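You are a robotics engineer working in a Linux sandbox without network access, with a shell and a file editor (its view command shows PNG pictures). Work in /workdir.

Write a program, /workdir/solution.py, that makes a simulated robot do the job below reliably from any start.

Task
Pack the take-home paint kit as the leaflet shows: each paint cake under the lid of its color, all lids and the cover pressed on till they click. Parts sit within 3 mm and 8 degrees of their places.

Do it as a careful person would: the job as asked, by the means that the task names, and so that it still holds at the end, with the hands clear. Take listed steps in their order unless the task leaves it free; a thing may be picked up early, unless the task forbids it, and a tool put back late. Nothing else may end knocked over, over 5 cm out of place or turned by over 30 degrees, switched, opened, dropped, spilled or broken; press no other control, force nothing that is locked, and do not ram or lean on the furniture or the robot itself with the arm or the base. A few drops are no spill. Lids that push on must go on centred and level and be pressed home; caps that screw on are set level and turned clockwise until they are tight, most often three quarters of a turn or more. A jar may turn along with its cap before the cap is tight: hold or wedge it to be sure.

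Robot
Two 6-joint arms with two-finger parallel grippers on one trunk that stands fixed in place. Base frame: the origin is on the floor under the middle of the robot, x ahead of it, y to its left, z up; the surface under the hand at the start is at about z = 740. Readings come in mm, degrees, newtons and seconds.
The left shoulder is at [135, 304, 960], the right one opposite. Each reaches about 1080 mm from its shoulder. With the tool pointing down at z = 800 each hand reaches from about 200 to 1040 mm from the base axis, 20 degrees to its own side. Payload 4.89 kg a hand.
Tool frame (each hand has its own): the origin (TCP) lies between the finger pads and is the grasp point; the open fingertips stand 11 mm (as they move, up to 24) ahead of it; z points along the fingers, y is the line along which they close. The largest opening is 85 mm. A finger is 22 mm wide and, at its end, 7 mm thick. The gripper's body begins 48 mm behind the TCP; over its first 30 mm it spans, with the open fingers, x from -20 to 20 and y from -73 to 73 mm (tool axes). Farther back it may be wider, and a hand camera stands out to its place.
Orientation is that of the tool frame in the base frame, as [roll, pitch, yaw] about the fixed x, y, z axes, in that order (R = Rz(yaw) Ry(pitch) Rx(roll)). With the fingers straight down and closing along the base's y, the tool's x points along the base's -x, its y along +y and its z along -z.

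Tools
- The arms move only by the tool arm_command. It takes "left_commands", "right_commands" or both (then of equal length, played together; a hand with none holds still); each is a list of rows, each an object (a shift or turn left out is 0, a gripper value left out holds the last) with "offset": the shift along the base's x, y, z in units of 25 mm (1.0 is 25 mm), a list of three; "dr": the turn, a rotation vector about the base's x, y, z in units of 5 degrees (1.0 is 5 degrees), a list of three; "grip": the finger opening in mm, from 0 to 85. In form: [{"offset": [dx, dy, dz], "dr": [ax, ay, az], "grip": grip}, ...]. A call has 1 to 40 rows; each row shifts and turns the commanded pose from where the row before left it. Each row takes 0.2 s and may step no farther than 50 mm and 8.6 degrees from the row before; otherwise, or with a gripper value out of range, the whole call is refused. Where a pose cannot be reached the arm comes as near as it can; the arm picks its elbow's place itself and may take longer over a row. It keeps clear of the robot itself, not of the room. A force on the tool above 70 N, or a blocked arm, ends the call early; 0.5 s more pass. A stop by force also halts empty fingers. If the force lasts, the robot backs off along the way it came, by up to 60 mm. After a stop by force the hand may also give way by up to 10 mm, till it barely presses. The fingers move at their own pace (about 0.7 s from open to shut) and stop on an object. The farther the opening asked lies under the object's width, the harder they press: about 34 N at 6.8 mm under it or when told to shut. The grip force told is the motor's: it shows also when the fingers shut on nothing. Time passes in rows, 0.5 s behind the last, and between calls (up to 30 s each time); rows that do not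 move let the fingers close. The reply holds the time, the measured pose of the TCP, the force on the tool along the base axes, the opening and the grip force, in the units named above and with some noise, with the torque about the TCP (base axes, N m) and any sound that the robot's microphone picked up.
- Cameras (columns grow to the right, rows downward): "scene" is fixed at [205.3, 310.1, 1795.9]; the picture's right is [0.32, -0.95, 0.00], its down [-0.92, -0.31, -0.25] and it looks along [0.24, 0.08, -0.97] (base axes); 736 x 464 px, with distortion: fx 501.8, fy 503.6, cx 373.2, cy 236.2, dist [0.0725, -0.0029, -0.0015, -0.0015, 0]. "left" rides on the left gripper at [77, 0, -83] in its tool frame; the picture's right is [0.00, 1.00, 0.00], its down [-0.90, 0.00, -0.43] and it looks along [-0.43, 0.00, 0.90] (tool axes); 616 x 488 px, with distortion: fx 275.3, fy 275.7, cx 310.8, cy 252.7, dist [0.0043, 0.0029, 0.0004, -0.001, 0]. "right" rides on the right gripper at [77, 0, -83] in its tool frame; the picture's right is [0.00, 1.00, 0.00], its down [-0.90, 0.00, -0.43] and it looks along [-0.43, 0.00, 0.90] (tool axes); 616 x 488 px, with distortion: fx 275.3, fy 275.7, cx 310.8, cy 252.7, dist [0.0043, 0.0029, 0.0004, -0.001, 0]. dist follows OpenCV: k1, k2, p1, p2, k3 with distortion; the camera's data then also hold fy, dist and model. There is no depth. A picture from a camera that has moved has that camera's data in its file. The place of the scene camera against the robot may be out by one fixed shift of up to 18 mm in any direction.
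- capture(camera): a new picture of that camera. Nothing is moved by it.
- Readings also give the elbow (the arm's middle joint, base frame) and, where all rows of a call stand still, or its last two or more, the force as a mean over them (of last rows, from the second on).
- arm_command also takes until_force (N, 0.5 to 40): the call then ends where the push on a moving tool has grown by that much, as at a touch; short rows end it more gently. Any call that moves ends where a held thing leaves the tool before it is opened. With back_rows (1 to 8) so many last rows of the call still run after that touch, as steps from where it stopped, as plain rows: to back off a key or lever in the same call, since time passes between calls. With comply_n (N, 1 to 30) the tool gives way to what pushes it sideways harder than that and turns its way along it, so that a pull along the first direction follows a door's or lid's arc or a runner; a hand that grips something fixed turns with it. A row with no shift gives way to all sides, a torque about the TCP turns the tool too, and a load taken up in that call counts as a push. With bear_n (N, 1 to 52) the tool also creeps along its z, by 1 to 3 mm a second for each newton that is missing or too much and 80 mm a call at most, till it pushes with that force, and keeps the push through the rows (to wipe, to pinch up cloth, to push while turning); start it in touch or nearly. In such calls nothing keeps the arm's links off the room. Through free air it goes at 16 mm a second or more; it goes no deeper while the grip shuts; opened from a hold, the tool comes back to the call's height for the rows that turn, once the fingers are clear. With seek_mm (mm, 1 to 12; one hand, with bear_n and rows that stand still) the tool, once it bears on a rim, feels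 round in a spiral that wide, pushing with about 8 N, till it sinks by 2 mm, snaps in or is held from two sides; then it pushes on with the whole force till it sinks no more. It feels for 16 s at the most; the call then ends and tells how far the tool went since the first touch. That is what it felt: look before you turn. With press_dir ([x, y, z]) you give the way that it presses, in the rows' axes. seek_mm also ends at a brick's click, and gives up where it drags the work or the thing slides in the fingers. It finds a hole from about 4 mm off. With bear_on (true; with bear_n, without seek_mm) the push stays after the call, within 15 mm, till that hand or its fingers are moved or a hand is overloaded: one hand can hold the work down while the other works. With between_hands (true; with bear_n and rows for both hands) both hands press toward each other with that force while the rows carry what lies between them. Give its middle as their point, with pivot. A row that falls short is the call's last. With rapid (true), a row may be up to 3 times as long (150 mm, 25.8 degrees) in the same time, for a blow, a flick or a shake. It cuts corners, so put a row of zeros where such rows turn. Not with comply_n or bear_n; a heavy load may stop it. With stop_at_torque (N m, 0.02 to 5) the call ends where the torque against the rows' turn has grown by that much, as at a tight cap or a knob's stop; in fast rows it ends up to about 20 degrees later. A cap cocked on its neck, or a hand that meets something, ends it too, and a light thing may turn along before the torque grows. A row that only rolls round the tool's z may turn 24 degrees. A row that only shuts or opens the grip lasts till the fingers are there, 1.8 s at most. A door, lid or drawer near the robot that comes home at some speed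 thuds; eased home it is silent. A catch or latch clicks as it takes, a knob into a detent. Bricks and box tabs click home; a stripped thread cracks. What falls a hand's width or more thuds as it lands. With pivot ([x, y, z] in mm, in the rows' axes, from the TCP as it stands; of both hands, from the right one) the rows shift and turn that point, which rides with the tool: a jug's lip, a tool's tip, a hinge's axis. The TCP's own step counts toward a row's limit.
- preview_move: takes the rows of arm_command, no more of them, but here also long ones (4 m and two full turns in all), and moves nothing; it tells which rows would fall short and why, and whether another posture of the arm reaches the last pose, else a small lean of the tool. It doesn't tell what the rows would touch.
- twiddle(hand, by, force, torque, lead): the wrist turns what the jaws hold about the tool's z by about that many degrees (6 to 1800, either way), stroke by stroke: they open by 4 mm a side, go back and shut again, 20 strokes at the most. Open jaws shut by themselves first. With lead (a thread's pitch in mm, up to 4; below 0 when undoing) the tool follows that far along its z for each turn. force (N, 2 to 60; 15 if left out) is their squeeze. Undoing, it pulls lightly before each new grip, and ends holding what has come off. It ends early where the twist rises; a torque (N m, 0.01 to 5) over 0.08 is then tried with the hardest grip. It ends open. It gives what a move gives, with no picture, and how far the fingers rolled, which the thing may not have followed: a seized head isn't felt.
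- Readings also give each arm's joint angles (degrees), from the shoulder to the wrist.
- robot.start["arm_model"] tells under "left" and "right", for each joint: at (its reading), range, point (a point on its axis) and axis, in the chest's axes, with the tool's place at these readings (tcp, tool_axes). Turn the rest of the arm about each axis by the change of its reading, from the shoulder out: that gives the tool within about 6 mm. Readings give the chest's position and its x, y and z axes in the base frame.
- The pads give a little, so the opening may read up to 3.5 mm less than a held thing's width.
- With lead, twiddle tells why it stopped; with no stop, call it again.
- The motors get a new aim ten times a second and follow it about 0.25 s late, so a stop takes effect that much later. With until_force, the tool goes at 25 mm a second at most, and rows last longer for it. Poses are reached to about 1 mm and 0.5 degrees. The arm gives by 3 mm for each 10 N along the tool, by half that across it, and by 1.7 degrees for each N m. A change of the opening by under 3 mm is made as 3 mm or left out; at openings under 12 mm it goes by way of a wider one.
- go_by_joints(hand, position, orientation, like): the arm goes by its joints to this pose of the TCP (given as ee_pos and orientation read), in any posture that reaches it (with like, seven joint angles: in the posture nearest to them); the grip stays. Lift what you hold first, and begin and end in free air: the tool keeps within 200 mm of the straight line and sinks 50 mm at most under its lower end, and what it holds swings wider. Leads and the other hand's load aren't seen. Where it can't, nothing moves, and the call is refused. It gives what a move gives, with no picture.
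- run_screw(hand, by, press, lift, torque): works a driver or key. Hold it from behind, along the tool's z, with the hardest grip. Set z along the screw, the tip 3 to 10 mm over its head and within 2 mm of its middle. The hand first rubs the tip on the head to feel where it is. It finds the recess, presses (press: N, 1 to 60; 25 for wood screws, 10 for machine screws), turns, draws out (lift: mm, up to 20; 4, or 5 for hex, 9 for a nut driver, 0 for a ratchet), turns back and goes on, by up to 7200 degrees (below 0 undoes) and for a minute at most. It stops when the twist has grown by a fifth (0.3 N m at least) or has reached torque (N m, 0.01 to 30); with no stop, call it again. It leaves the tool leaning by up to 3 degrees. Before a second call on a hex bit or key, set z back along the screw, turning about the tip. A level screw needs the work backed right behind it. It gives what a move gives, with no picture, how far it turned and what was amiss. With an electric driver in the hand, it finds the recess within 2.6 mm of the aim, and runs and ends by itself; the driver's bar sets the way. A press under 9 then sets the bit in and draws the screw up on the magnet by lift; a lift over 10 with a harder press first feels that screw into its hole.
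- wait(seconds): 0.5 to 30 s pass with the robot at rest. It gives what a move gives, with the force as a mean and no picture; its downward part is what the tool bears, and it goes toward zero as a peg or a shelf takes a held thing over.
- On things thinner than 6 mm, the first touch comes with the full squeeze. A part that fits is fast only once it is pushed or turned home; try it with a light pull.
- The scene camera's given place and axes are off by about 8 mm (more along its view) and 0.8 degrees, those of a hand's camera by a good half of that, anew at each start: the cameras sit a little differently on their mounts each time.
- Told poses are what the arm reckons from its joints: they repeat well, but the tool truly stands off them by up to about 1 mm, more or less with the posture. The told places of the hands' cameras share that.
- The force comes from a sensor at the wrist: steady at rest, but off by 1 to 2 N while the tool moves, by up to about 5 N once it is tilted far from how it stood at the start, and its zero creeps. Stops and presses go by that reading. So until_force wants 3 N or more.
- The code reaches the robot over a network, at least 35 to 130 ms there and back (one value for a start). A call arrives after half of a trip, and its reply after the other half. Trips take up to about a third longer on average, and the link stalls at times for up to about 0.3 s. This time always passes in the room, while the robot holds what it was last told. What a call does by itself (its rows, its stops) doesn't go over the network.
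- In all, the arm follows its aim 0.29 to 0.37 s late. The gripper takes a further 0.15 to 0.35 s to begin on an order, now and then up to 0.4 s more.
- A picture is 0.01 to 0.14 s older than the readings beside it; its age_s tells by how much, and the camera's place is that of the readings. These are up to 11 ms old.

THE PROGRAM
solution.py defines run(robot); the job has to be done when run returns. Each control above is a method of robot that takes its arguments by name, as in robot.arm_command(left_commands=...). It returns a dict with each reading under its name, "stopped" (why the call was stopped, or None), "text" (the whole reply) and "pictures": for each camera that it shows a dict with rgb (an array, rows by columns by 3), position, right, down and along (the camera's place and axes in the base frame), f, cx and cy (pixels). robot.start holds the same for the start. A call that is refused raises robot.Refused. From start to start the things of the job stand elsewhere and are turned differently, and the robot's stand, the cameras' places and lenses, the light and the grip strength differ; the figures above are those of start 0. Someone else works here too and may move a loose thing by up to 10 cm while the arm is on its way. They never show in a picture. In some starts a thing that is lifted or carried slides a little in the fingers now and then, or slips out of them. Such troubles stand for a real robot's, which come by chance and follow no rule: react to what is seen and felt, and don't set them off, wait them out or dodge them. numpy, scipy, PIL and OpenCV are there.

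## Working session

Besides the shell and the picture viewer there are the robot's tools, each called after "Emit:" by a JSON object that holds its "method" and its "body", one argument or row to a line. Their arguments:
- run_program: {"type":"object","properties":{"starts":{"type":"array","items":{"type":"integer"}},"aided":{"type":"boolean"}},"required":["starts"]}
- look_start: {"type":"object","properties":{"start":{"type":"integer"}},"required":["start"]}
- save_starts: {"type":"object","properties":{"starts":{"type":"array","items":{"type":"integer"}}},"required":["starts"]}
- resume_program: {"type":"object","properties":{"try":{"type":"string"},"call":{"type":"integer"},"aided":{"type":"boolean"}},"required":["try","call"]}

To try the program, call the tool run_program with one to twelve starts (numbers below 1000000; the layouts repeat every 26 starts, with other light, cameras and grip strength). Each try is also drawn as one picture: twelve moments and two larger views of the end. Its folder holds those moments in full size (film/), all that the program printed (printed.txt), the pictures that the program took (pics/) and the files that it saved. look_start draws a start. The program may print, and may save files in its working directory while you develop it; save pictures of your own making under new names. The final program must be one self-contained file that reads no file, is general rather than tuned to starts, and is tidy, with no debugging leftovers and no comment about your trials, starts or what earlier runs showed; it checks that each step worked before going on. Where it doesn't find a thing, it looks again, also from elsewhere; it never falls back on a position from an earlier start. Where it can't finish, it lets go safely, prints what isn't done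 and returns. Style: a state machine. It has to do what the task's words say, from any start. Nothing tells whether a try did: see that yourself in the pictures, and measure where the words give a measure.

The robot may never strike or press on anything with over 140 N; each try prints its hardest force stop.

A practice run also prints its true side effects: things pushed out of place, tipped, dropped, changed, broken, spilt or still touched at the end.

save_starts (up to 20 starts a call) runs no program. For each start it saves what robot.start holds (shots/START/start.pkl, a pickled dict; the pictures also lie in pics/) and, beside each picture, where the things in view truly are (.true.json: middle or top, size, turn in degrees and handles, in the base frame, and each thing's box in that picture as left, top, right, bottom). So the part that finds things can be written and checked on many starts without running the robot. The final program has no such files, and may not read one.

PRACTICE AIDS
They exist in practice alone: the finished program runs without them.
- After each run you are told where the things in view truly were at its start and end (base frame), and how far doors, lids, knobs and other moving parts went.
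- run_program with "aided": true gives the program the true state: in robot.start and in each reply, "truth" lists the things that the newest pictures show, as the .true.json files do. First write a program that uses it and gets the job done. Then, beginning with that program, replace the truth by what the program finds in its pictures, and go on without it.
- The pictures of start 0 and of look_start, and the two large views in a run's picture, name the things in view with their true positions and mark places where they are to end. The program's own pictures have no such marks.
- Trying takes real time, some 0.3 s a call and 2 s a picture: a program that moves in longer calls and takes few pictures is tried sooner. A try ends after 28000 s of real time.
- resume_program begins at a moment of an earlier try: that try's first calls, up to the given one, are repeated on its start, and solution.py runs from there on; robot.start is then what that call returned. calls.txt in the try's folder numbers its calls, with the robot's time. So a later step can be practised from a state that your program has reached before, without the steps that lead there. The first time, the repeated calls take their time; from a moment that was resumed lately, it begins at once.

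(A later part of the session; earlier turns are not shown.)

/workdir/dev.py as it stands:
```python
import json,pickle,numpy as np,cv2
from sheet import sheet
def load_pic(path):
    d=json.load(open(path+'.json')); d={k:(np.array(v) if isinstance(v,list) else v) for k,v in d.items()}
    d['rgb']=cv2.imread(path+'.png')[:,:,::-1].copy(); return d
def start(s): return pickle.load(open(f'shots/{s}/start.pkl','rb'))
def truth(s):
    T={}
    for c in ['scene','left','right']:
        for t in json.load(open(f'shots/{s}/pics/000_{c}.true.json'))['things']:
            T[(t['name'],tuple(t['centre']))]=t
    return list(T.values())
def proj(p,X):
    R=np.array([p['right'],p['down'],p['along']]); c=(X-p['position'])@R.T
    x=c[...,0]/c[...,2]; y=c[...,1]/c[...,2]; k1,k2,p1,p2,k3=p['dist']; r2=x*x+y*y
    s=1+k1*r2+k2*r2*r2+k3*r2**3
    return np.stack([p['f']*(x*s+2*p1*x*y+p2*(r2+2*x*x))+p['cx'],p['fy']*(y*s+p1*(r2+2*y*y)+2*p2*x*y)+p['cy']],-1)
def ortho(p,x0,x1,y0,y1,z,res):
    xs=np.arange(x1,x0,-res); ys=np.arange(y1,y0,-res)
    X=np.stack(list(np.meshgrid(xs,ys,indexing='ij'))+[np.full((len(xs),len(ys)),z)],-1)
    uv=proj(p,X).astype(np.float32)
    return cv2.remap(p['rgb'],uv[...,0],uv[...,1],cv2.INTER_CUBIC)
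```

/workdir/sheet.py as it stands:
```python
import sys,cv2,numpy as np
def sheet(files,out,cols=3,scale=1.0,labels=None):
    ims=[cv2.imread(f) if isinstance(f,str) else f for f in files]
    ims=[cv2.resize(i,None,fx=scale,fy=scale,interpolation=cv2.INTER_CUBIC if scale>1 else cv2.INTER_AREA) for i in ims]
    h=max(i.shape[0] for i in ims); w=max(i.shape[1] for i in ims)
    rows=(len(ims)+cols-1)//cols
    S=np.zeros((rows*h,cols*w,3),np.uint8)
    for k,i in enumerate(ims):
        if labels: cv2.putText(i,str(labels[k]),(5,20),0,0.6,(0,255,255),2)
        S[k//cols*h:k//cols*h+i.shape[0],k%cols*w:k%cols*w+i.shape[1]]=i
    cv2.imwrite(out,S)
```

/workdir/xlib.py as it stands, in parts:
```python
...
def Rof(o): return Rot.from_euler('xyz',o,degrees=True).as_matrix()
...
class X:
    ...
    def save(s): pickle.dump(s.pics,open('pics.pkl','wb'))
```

View /workdir/v/b.png

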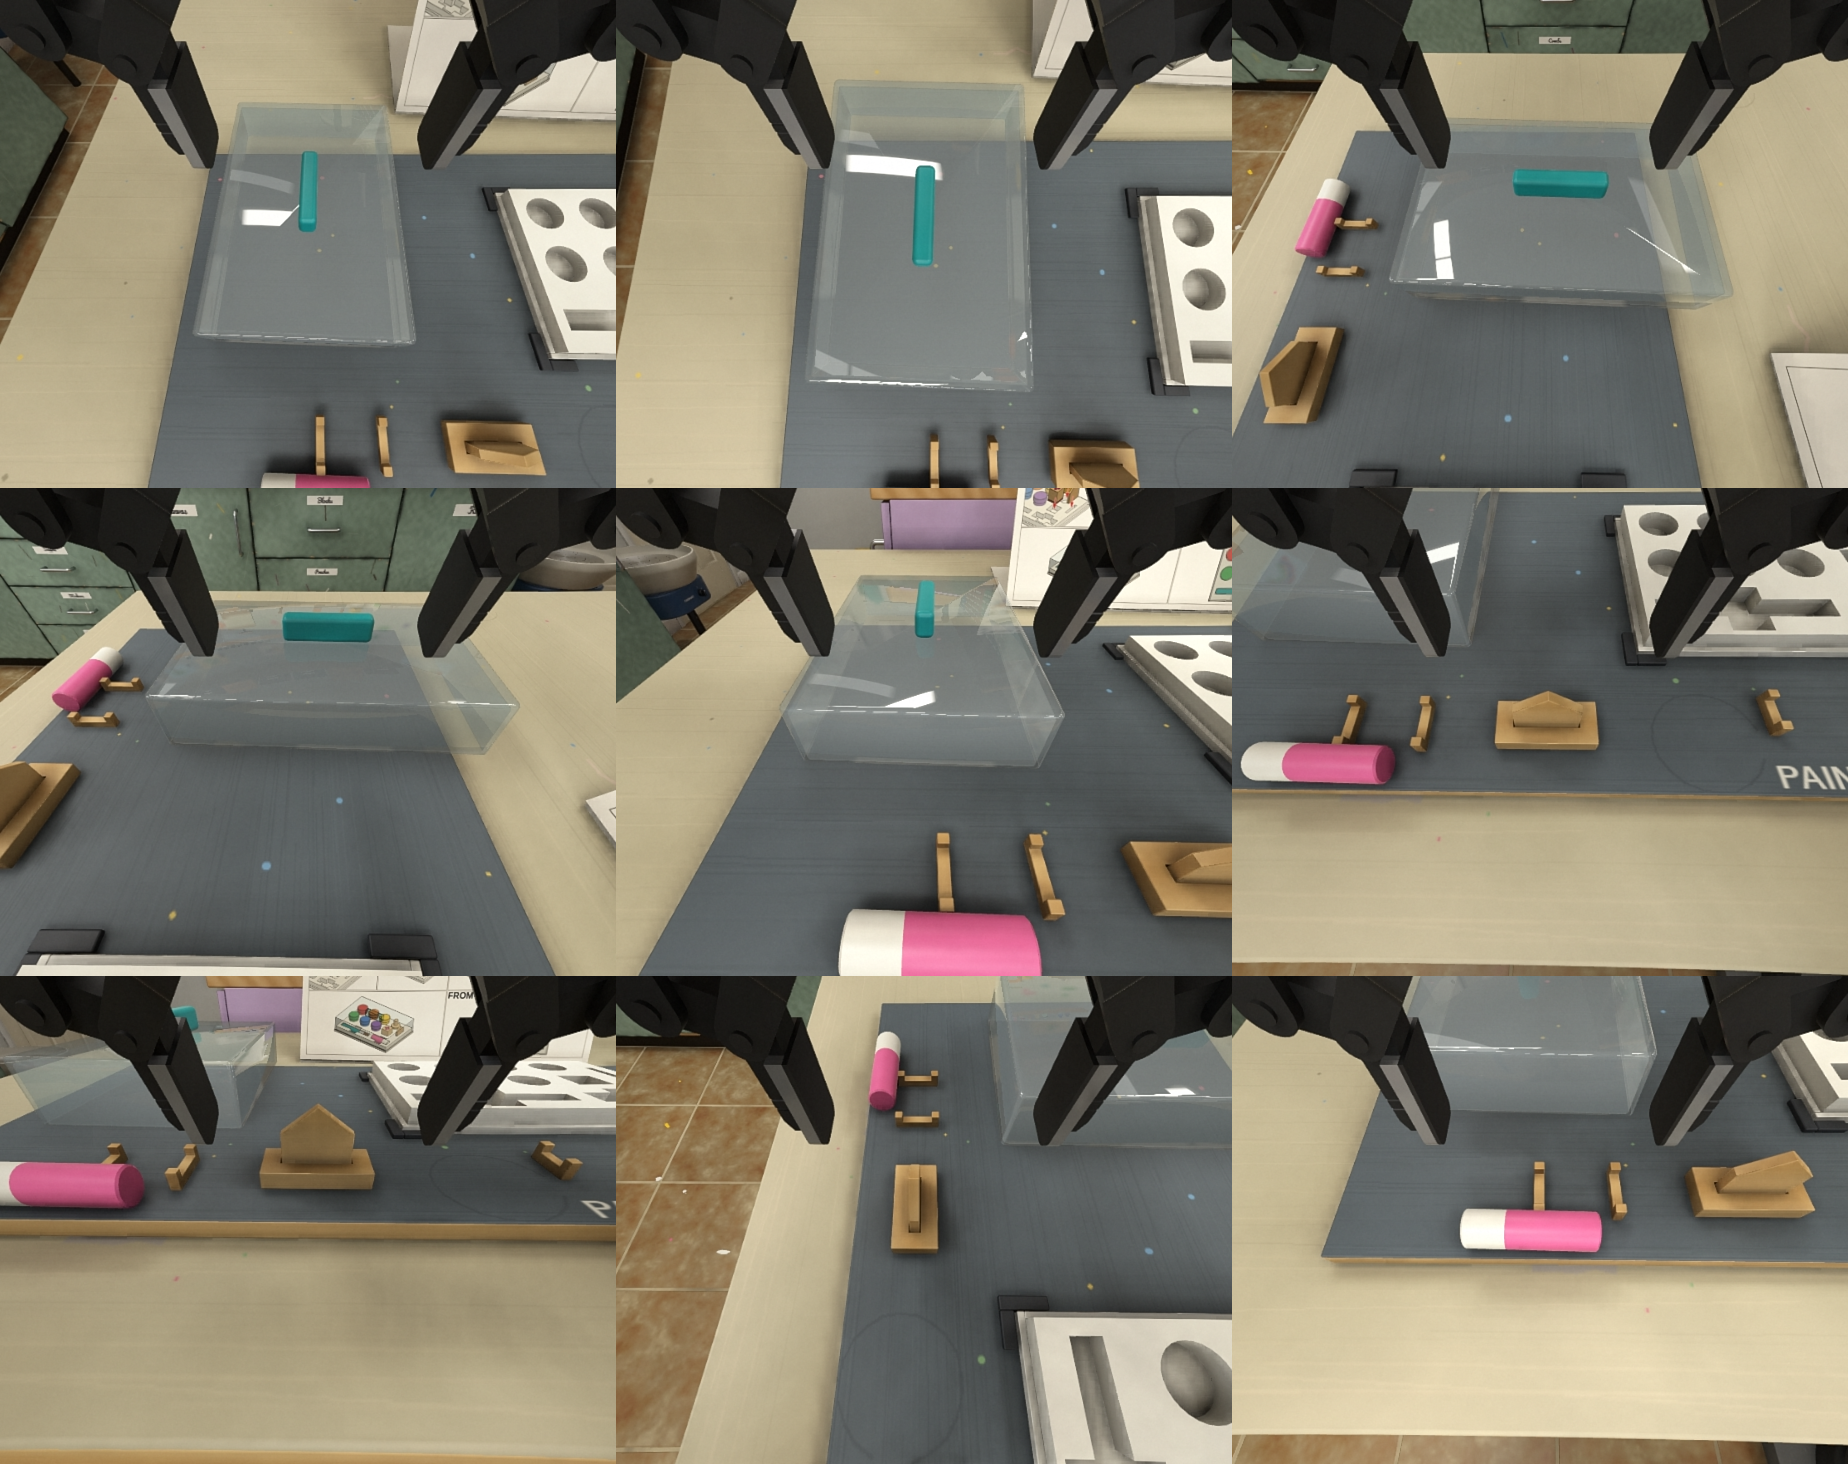

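View /workdir/v/c.png

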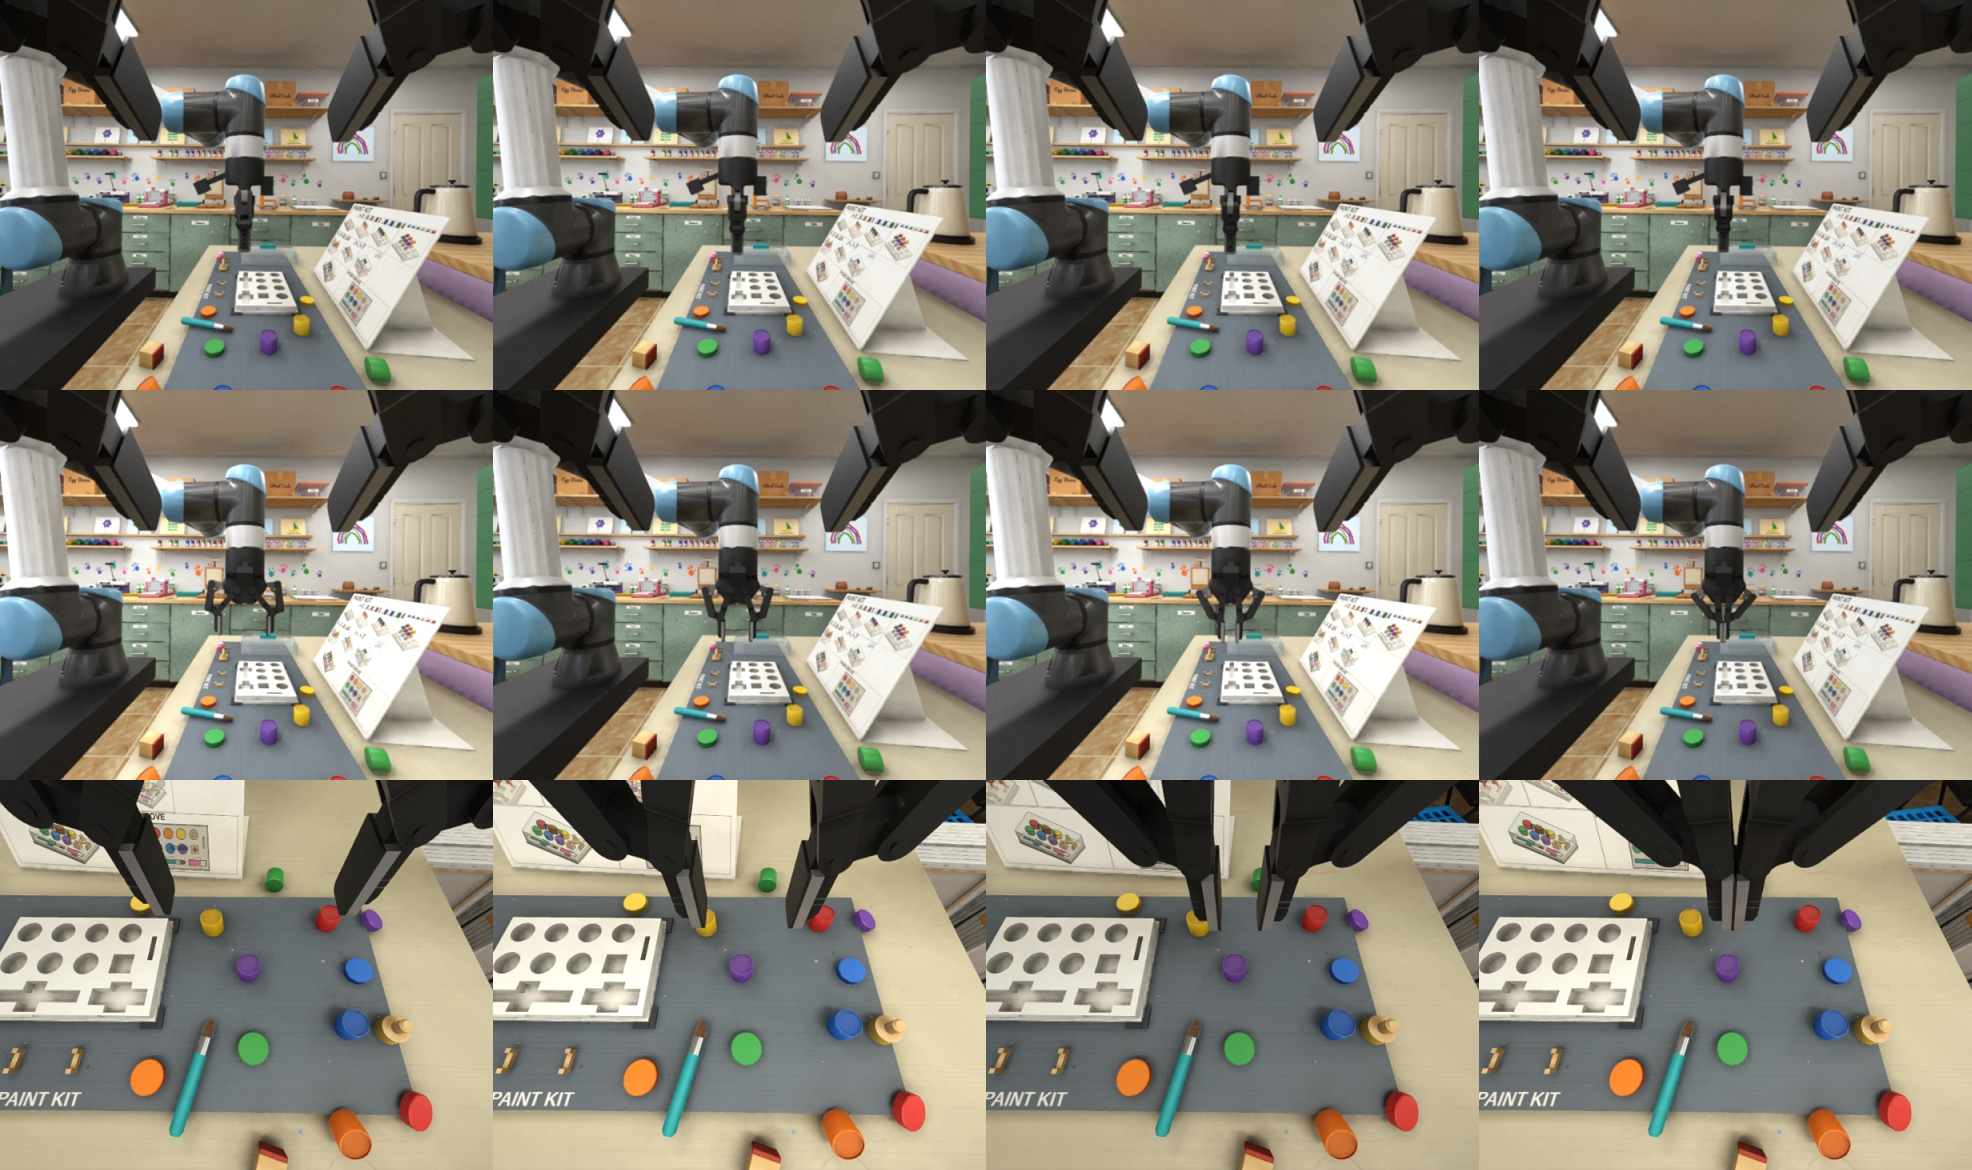

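```bash
cd /workdir; cat > t1.py <<'E'
from dev import *
from xlib import Rof
P=pickle.load(open('runs/005_start0/pics.pkl','rb'))
ims=[]
for k,p in enumerate([p for p in P if p['tag']=='grip']):
    if k in(1,2,3): continue
    r=p['read']; R=Rof(r['left_orientation']); t=np.array(r['left_ee_pos'])
    a=np.arange(-125,125,0.5); b=np.arange(-330,40,0.5)
    B,A=np.meshgrid(b,a,indexing='ij')
    X=t+A[...,None]*R[:,0 if k<4 else 1]+B[...,None]*R[:,2]
    uv=proj(p,X).astype(np.float32); im=cv2.remap(p['rgb'],uv[...,0],uv[...,1],cv2.INTER_CUBIC)[:,:,::-1]
    im=(255*(im/255.)**0.6).astype(np.uint8).copy()
    for v in range(-120,125,20): cv2.line(im,(int((v+125)*2),0),(int((v+125)*2),740),(0,0,255) if v==0 else(0,200,0),1); cv2.putText(im,str(v),(int((v+125)*2)-10,12),0,0.33,(0,0,255),1)
    for v in range(-320,40,20): cv2.line(im,(0,int((v+330)*2)),(500,int((v+330)*2)),(0,0,255) if v==0 else(0,200,0),1); cv2.putText(im,str(v),(0,int((v+330)*2)),0,0.4,(0,0,255),1)
    ims.append(im)
sheet([ims[i] for i in(0,1,2,4)],'v/a.png',4,1)
p=[p for p in P if p['tag']=='cal'][1]
cv2.imwrite('v/b.png',ortho(p,400,600,340,620,770,0.2)[:,:,::-1])
E
python3 t1.py
```

```text
(no output)
```

View /workdir/v/a.png

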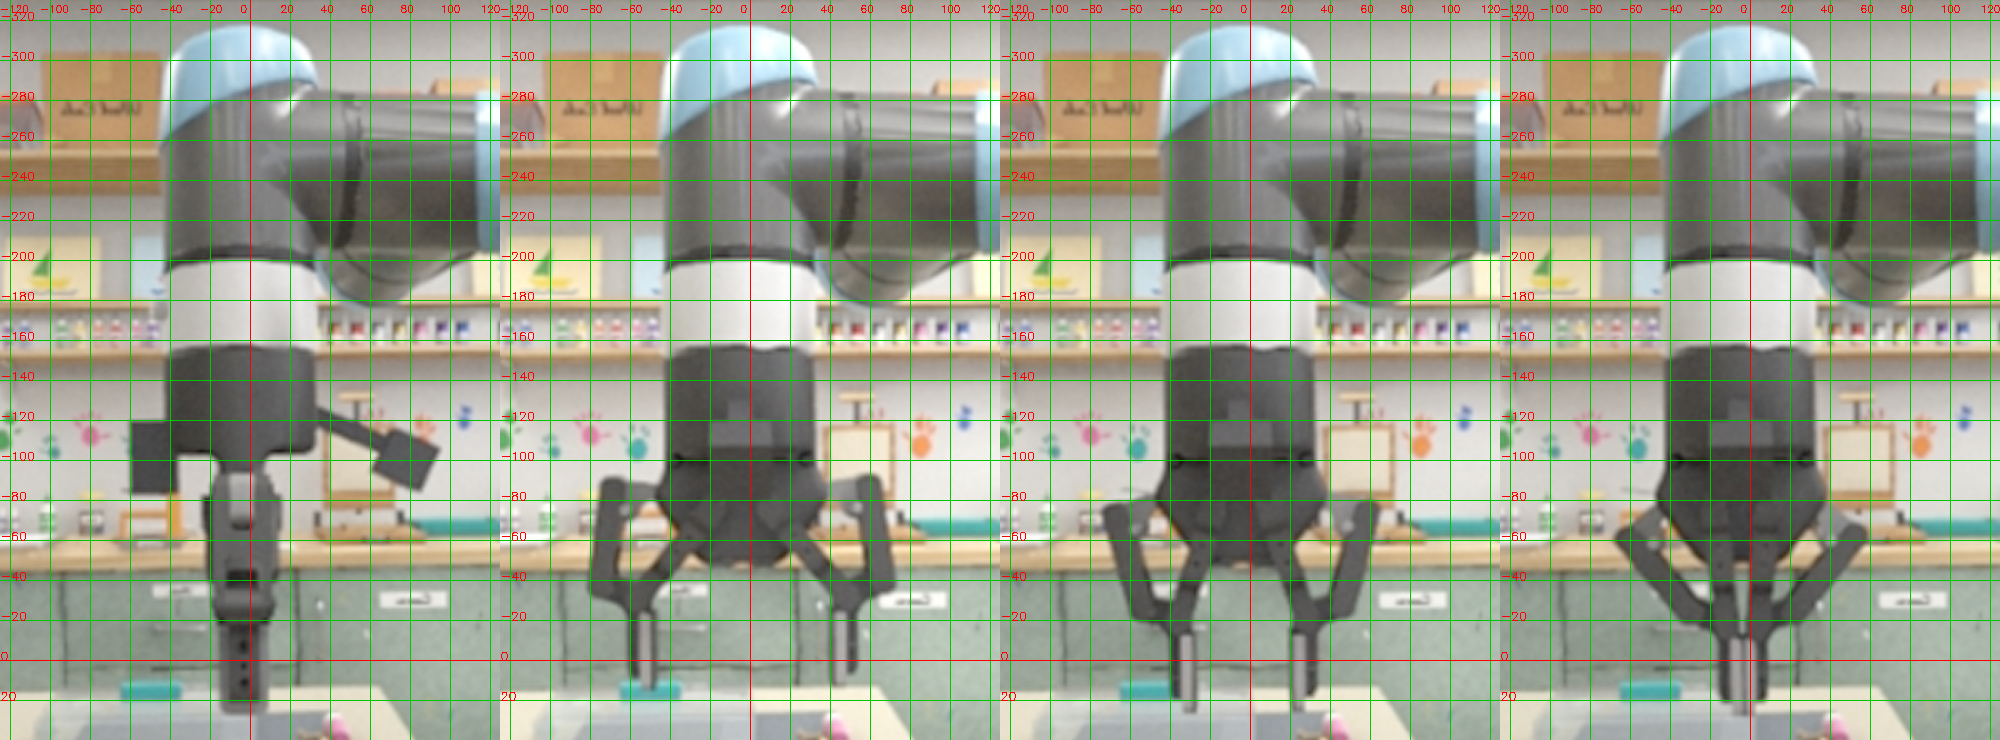

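View /workdir/v/b.png

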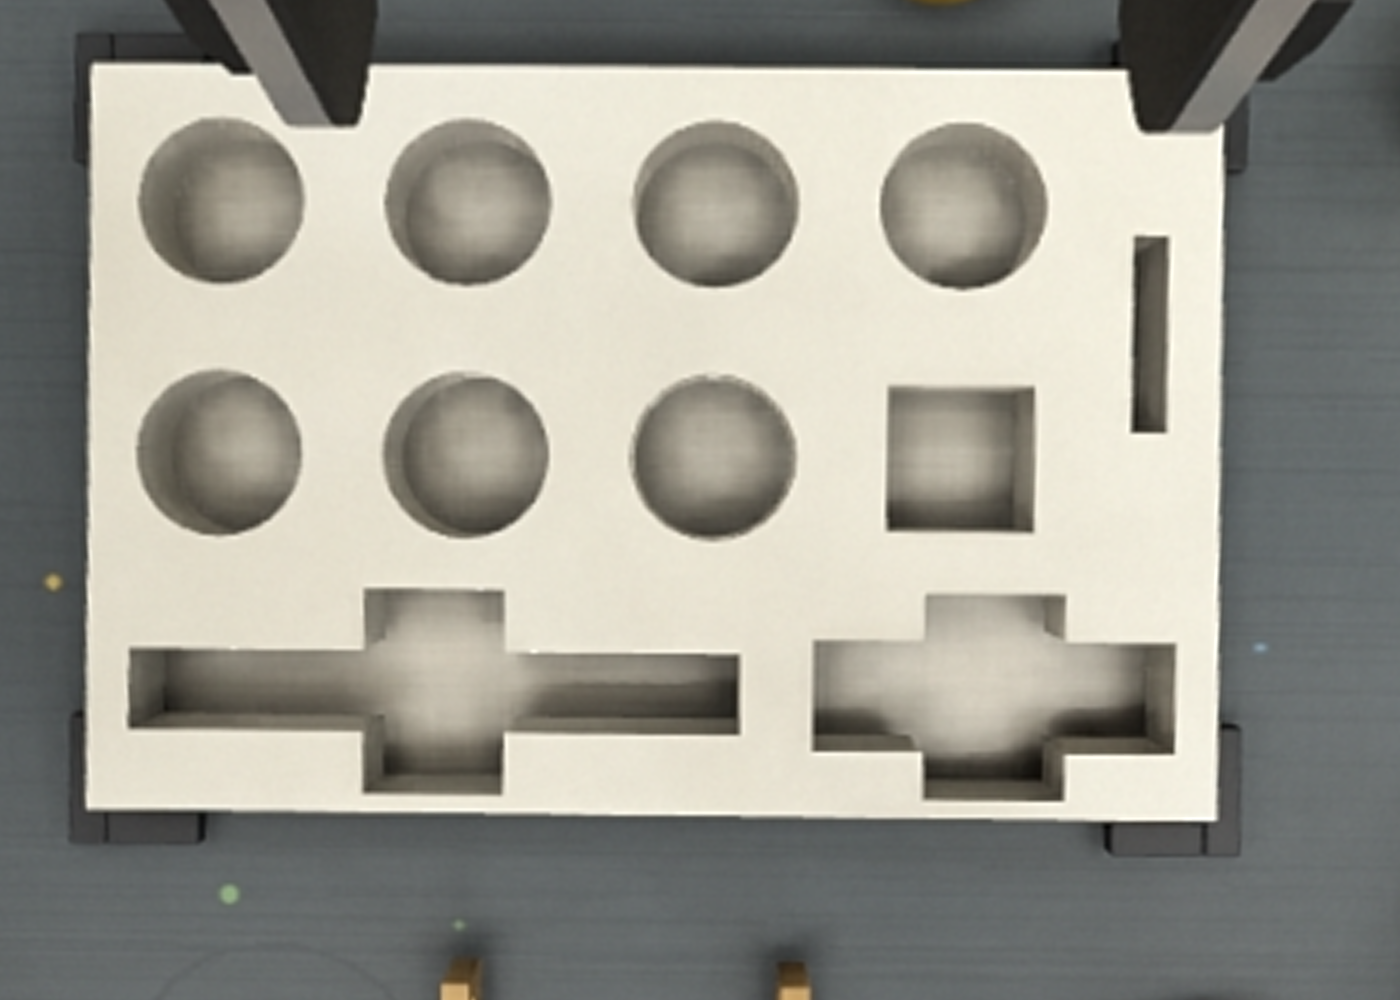

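```bash
cd /workdir; cat > t2.py <<'E'
from dev import *
from xlib import Rof,Rot,Rz
from scipy.optimize import least_squares
from scipy.ndimage import map_coordinates
P=[p for p in pickle.load(open('runs/005_start0/pics.pkl','rb')) if p['tag']=='cal']
def corr(p,c):
    A=np.array([p['right'],p['down'],p['along']]); q=dict(p); q['position']=p['position']+c[:3]@A
    A=Rot.from_rotvec(c[3:6],degrees=True).as_matrix()@A; q['right'],q['down'],q['along']=A
    q['f']=p['f']*(1+c[6]/100);q['fy']=p['fy']*(1+c[6]/100); q['cx']=p['cx']+c[7]; q['cy']=p['cy']+c[8]
    return q
f=lambda col,row:((440-row)*.202,(655-col)*.202)
sh=dict(hx=75.5,hy=114.5,r=16.7)
for i,(c,r) in enumerate([(221,200),(468,202),(716,204),(964,206),(219,452),(466,454),(713,456)]):
    sh['wx%d'%i],sh['wy%d'%i]=f(c,r); 
for n,(c,r,a,b) in dict(sq=(961,459,14.7,14.7),ho=(1150,335,19.7,3.6),br=(434,691,8.1,61.5),bx=(433,691,20.5,14),st=(994,697,11.1,36.4),sx=(994,697,20.5,14)).items():
    sh[n+'x'],sh[n+'y']=f(c,r); sh[n+'a']=a; sh[n+'b']=b
keys=list(sh)
def model(v):
    s=dict(zip(keys,v)); Q=[];N=[]
    def rect(x,y,a,b,sg,ts=np.linspace(-.8,.8,7),tb=None):
        tb=ts if tb is None else tb
        for e in(-1,1):
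            for t in ts: Q.append((x+e*a,y+t*b));N.append((sg*e,0))
            for t in tb: Q.append((x+t*a,y+e*b));N.append((0,sg*e))
    rect(0,0,s['hx'],s['hy'],1,np.linspace(-.9,.9,15))
    for i in range(7):
        for a in np.arange(24)/24*2*np.pi: Q.append((s['wx%d'%i]+s['r']*np.cos(a),s['wy%d'%i]+s['r']*np.sin(a)));N.append((-np.cos(a),-np.sin(a)))
    g=lambda n:(s[n+'x'],s[n+'y'],s[n+'a'],s[n+'b'])
    rect(*g('sq'),-1);rect(*g('ho'),-1,np.array([0.]),np.linspace(-.8,.8,7))
    rect(*g('br'),-1,np.array([-.9,-.7,-.5,-.35,.35,.5,.7,.9]),np.array([-.5,0,.5]));rect(*g('st'),-1,np.array([-.9,-.7,-.5,.5,.7,.9]),np.array([-.5,0,.5]))
    for n in('bx','sx'): rect(*g(n),-1,np.array([-.6,0,.6]),np.array([-.85,-.7,.7,.85]))
    return np.c_[Q,np.zeros(len(Q))],np.c_[N,np.zeros(len(N))]
def world(T,Q): return Q@Rot.from_euler('xyz',[T[4],T[5],T[3]],degrees=True).as_matrix().T+T[:3]
x=np.r_[489,489,770,-.5,0,0,np.zeros(9),list(sh.values())]
G=[(p['rgb'].astype(np.float32).mean(2)) for p in P]
def measure(x,w):
    Q,N=model(x[15:]);M=[]
    for p,g in zip(P,G):
        q=corr(p,x[6:15]); uv=proj(q,world(x,Q)); T=np.c_[-N[:,1],N[:,0],N[:,2]]
        t=proj(q,world(x,Q+.1*T))-uv; t/=np.linalg.norm(t,axis=1)[:,None]; n=np.c_[-t[:,1],t[:,0]]
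        n*=np.sign(((proj(q,world(x,Q+.1*N))-uv)*n).sum(1))[:,None]
        s=np.arange(-w-1,w+1.01,.25); S=uv[:,None]+s[:,None]*n[:,None]
        pr=sum(map_coordinates(g,[(S+k*t[:,None])[...,1],(S+k*t[:,None])[...,0]],order=3,mode='nearest') for k in(-.7,0,.7))/3
        d=pr[:,:-4]-pr[:,4:]; sc=s[2:-2]; bright=pr[:,:-4]>0.7*np.percentile(g,95); k=np.clip((d*bright).argmax(1),1,len(sc)-2); i=np.arange(len(k))
        a,b,c=d[i,k-1],d[i,k],d[i,k+1]; o=sc[k]+.25*np.clip(.5*(a-c)/(a-2*b+c-1e-9),-1,1)
        ok=(b>12)&(uv.min(1)>5)&(uv[:,0]<610)&(uv[:,1]<482)&~((uv[:,1]>310)&(abs(uv[:,0]-310)>90))
        M.append((ok,(uv+o[:,None]*n)[ok],n[ok]))
    return M
def res(x,M,pv=None):
    Q,N=model(x[15:]);W=world(x,Q)
    return np.concatenate([((proj(corr(p,x[6:15]),W[ok]+(0 if pv is None else pv[i]))-e)*n).sum(1) for i,(p,(ok,e,n)) in enumerate(zip(P,M))])
def solve(x,free,w):
    M=measure(x,w)
    def fun(v):
        y=x.copy();y[free]=v;return res(y,M)
    r=least_squares(fun,x[free],loss='soft_l1',f_scale=.3);y=x.copy();y[free]=r.x
    print(len(r.fun),np.median(abs(r.fun)),y[:15].round(2));return y,M
for w in(16,10,5,3): x,M=solve(x,[0,1,2,3,6,7,8,9,10,11],w)
for w in(2,2): x,M=solve(x,[0,1,2,4,5,6,7,8,9,10,11]+list(range(15,len(x)))+[3],w)
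print({k:round(v,2) for k,v in zip(keys,x[15:].tolist())})
y,M=solve(x,list(range(len(x))),2)
print({k:round(v,2) for k,v in zip(keys,y[15:].tolist())})
r=least_squares(lambda v:res(x,M,v.reshape(-1,3)),np.zeros(3*len(P)),loss='soft_l1',f_scale=.3);print(np.median(abs(r.fun)),r.x.reshape(-1,3).round(2))
for p in P:
    R=Rof(p['read']['left_orientation']);print(((p['position']-p['read']['left_ee_pos'])@R).round(2),(p['along']@R).round(4))
np.save('cal0.npy',x)
E
python3 t2.py
```

```text
1061 4.838985175197273 [ 4.9576e+02  4.9081e+02  7.7918e+02 -2.0000e-02  0.0000e+00  0.0000e+00
 -1.3950e+01  1.5520e+01 -3.8100e+00 -3.3200e+00 -3.3200e+00 -4.0000e-01
  0.0000e+00  0.0000e+00  0.0000e+00]
1302 2.331823144527192 [ 5.0044e+02  4.9269e+02  7.8670e+02  9.9000e-01  0.0000e+00  0.0000e+00
 -9.0300e+00  9.6700e+00 -1.3750e+01 -1.6400e+00 -2.9100e+00  3.6000e-01
  0.0000e+00  0.0000e+00  0.0000e+00]
1595 0.6283457966623462 [ 5.0520e+02  4.9453e+02  7.7508e+02  8.0000e-01  0.0000e+00  0.0000e+00
  1.3800e+00 -1.9400e+00 -6.1000e+00 -1.0000e-01 -1.0700e+00  6.8000e-01
  0.0000e+00  0.0000e+00  0.0000e+00]
3017 0.28292697162950575 [ 5.0664e+02  4.9517e+02  7.6956e+02  3.0000e-01  0.0000e+00  0.0000e+00
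  4.5800e+00 -4.5900e+00 -1.4700e+00 -6.0000e-02 -4.3000e-01  3.8000e-01
  0.0000e+00  0.0000e+00  0.0000e+00]
3269 0.14676889490064365 [ 5.0649e+02  4.9512e+02  7.6882e+02 -6.3000e-01  5.0000e-02  0.0000e+00
  4.7900e+00 -5.3900e+00  3.7000e+00 -6.0000e-02 -2.9000e-01 -1.0000e-01
  0.0000e+00  0.0000e+00  0.0000e+00]
3268 0.14827497734353753 [ 5.0649e+02  4.9514e+02  7.6881e+02 -6.2000e-01  5.0000e-02 -0.0000e+00
  4.7900e+00 -5.3900e+00  3.6700e+00 -6.0000e-02 -2.9000e-01 -9.0000e-02
  0.0000e+00  0.0000e+00  0.0000e+00]
{'hx': 73.84, 'hy': 111.61, 'r': 16.38, 'wx0': 46.8, 'wy0': 85.63, 'wx1': 46.8, 'wy1': 36.86, 'wx2': 46.8, 'wy2': -11.96, 'wx3': 46.8, 'wy3': -60.73, 'wx4': -3.01, 'wy4': 85.59, 'wx5': -3.0, 'wy5': 36.81, 'wx6': -3.02, 'wy6': -11.99, 'sqx': -3.02, 'sqy': -60.74, 'sqa': 14.41, 'sqb': 14.46, 'hox': 21.94, 'hoy': -97.58, 'hoa': 19.4, 'hob': 3.4, 'brx': -49.81, 'bry': 42.82, 'bra': 8.01, 'brb': 60.46, 'bxx': -49.8, 'bxy': 42.75, 'bxa': 20.35, 'bxb': 13.87, 'stx': -49.78, 'sty': -67.77, 'sta': 10.96, 'stb': 35.5, 'sxx': -49.78, 'sxy': -67.74, 'sxa': 20.32, 'sxb': 13.84}
3268 0.14170983245923535 [ 5.0648e+02  4.9519e+02  7.6882e+02 -6.0000e-01  2.0000e-02 -4.0000e-02
  5.2800e+00 -5.6300e+00  3.9800e+00 -1.3000e-01 -3.2000e-01 -5.0000e-02
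 -2.7000e-01  8.1000e-01 -7.3000e-01]
{'hx': 73.93, 'hy': 111.76, 'r': 16.4, 'wx0': 46.88, 'wy0': 85.71, 'wx1': 46.87, 'wy1': 36.87, 'wx2': 46.87, 'wy2': -12.01, 'wx3': 46.86, 'wy3': -60.84, 'wx4': -2.98, 'wy4': 85.71, 'wx5': -2.98, 'wy5': 36.83, 'wx6': -3.0, 'wy6': -12.03, 'sqx': -3.0, 'sqy': -60.85, 'sqa': 14.42, 'sqb': 14.47, 'hox': 21.97, 'hoy': -97.72, 'hoa': 19.41, 'hob': 3.4, 'brx': -49.86, 'bry': 42.87, 'bra': 8.02, 'brb': 60.55, 'bxx': -49.85, 'bxy': 42.8, 'bxa': 20.38, 'bxb': 13.9, 'stx': -49.82, 'sty': -67.87, 'sta': 10.98, 'stb': 35.55, 'sxx': -49.82, 'sxy': -67.85, 'sxa': 20.35, 'sxb': 13.86}
0.08437727339277501 [[ 0.06 -0.03  0.04]
 [ 0.04  0.11 -0.08]
 [-0.09 -0.1   0.06]
 [-0.11  0.04 -0.05]
 [ 0.04  0.12 -0.08]
 [ 0.24 -0.04  0.17]
 [-0.26  0.03 -0.13]
 [ 0.05 -0.08 -0.09]
 [ 0.08  0.09  0.08]
 [-0.17 -0.16  0.25]]
[ 75.81   0.28 -81.96] [-0.4298 -0.0016  0.9029]
[ 75.68   0.12 -82.49] [-4.315e-01  4.000e-04  9.021e-01]
[ 76.44  -0.18 -81.8 ] [-0.4303 -0.0012  0.9027]
[ 76.11  -0.89 -82.53] [-4.297e-01 -3.000e-04  9.029e-01]
[ 77.07  -1.04 -81.96] [-4.301e-01 -7.000e-04  9.028e-01]
[ 77.88  -0.36 -81.81] [-4.310e-01 -1.000e-04  9.023e-01]
[ 76.43  -0.69 -81.98] [-0.4303 -0.001   0.9027]
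[ 76.29   0.99 -81.89] [-4.310e-01 -2.000e-04  9.023e-01]
[ 77.29   0.85 -81.82] [-0.4312 -0.0011  0.9022]
[ 76.22   0.75 -82.07] [-0.4301 -0.0015  0.9029]
```

```bash
cd /workdir; cat >> dev.py <<'E'
from scipy.spatial.transform import Rotation as Rot
def corr(p,c):
    A=np.array([p['right'],p['down'],p['along']]); q=dict(p); q['position']=p['position']+c[:3]@A
    A=Rot.from_rotvec(c[3:6],degrees=True).as_matrix()@A; q['right'],q['down'],q['along']=A
    return q
def plane(p,o,u,v,ur,vr,res,grid=10,gamma=0.8):
    a=np.arange(ur[0],ur[1],res); b=np.arange(vr[1],vr[0],-res); B,A=np.meshgrid(b,a,indexing='ij')
    X=np.array(o)+A[...,None]*np.array(u)+B[...,None]*np.array(v)
    uv=proj(p,X).astype(np.float32); im=cv2.remap(p['rgb'],uv[...,0],uv[...,1],cv2.INTER_CUBIC)[:,:,::-1]
    im=(255*(im/255.)**gamma).astype(np.uint8).copy(); ov=im.copy()
    for t in range(int(np.ceil(ur[0]/grid)*grid),int(ur[1]),grid):
        c=int((t-ur[0])/res); cv2.line(ov,(c,0),(c,len(b)),(0,0,255),1); cv2.putText(im,str(t),(c-10,12),0,0.36,(255,255,0),1);cv2.putText(ov,str(t),(c-10,12),0,0.36,(255,255,0),1)
    for t in range(int(np.ceil(vr[0]/grid)*grid),int(vr[1]),grid):
        c=int((vr[1]-t)/res); cv2.line(ov,(0,c),(len(a),c),(0,0,255),1); cv2.putText(im,str(t),(0,c),0,0.36,(255,255,0),1);cv2.putText(ov,str(t),(0,c),0,0.36,(255,255,0),1)
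    return cv2.addWeighted(im,.7,ov,.3,0)
E
cat > t3.py <<'E'
from dev import *
c=np.load('cal0.npy')[6:12]
P=[corr(p,c) if p['cam']=='left' else p for p in pickle.load(open('runs/005_start0/pics.pkl','rb'))]
H=[p for p in P if p['tag']=='house'];C=[p for p in P if p['tag']=='cover']
a=plane(H[1],(368,0,0),(0,1,0),(0,0,1),(635,715),(735,800),0.125)
b=plane(H[2],(0,0,764),(0,1,0),(1,0,0),(635,715),(338,403),0.125)
d=plane(H[3],(0,0,752),(0,1,0),(1,0,0),(630,910),(310,450),0.4375,20)
e=plane(C[1],(0,0,828),(0,1,0),(1,0,0),(700,910),(400,690),0.55,20)
f=plane(C[3],(0,797,0),(1,0,0),(0,0,1),(420,690),(740,850),0.42,20)
g=plane(H[0],(432,0,0),(0,1,0),(0,0,1),(560,640),(735,800),0.125)
sheet([a,b,d,e,f,g],'v/a.png',3,1)
E
python3 t3.py
```

```text
(no output)
```

View /workdir/v/a.png

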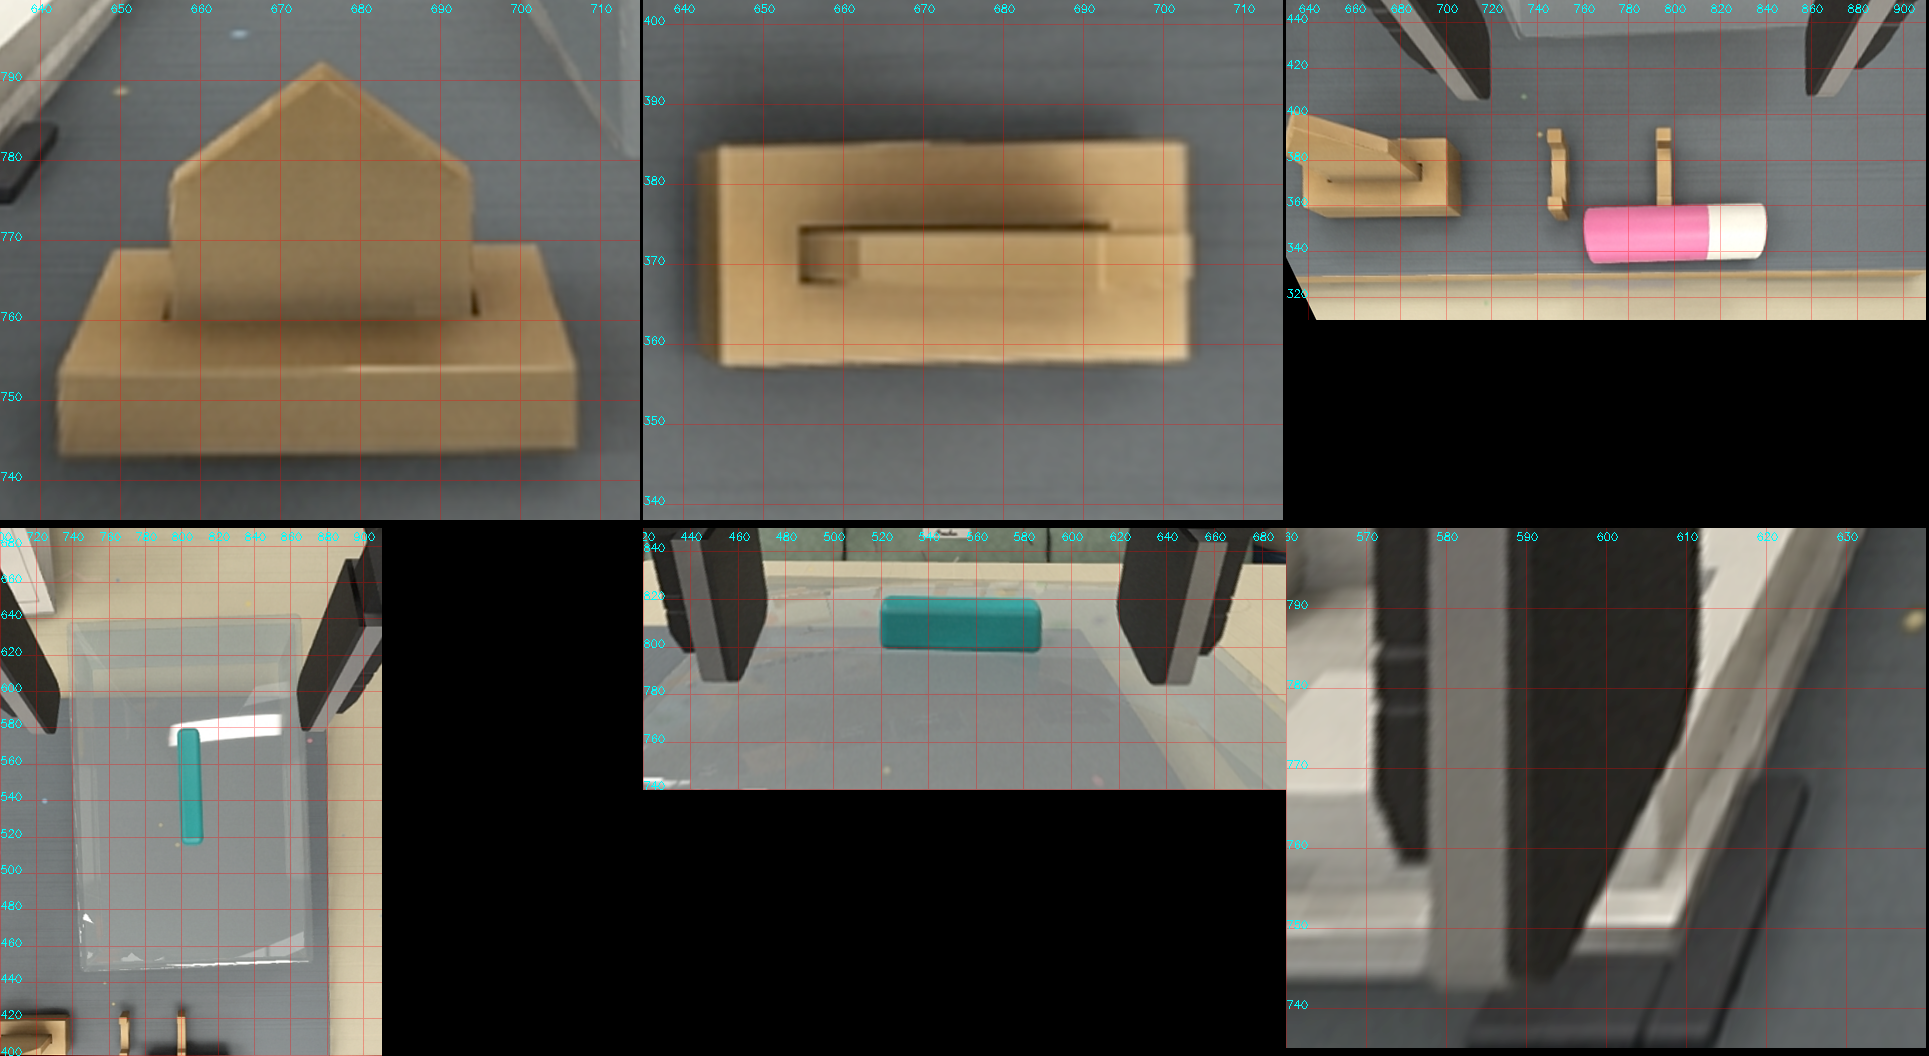

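```bash
cd /workdir; cat > t4.py <<'E'
from dev import *
c=np.load('cal0.npy')[6:12]
P=[corr(p,c) if p['cam']=='left' else p for p in pickle.load(open('runs/005_start0/pics.pkl','rb'))]
L=lambda n:corr(load_pic('runs/004_start0/pics/%03d_left'%n),c)
F=[p for p in P if p['tag']=='fing'];H=[p for p in P if p['tag']=='house'];C=[p for p in P if p['tag']=='cover'];K=[p for p in P if p['tag']=='cal']
a=plane(F[3],(0,0,752),(0,1,0),(1,0,0),(40,620),(300,660),0.6,20)
b=plane(C[0],(0,0,752),(0,1,0),(1,0,0),(560,940),(340,700),0.6,20)
d=plane(L(2),(0,0,740),(0,1,0),(1,0,0),(200,780),(400,760),0.6,20)
e=plane(L(28),(432,0,0),(0,1,0),(0,0,1),(360,470),(740,790),0.12,5)
sheet([a,b,d,e],'v/a.png',2,1)
def tri(obs):
    A=np.zeros((3,3));b=np.zeros(3)
    for p,u,v in obs:
        n=cv2.undistortPoints(np.array([[[u,v]]],float),np.array([[p['f'],0,p['cx']],[0,p['fy'],p['cy']],[0,0,1]]),p['dist'])[0,0]
        r=n[0]*p['right']+n[1]*p['down']+p['along'];r/=np.linalg.norm(r);M=np.eye(3)-np.outer(r,r);A+=M;b+=M@p['position']
    return np.linalg.solve(A,b).round(1)
S=start(0)['pictures']['scene'];G=[p for p in P if p['tag']=='grip'][0]
g=lambda u,v:(G,615-u/.8,487-v/.8)
print(tri([(S,280+1175/5,182/5),g(450,217)]),tri([(S,280+900/5,830/5),g(370,349)]),tri([(S,280+52/5,497/5),g(314,274)]))
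E
python3 t4.py
```

```text
[ 836.4  248.9 1000.5] [689.3 261.9 743.5] [726.5 688.7 722.8]
```

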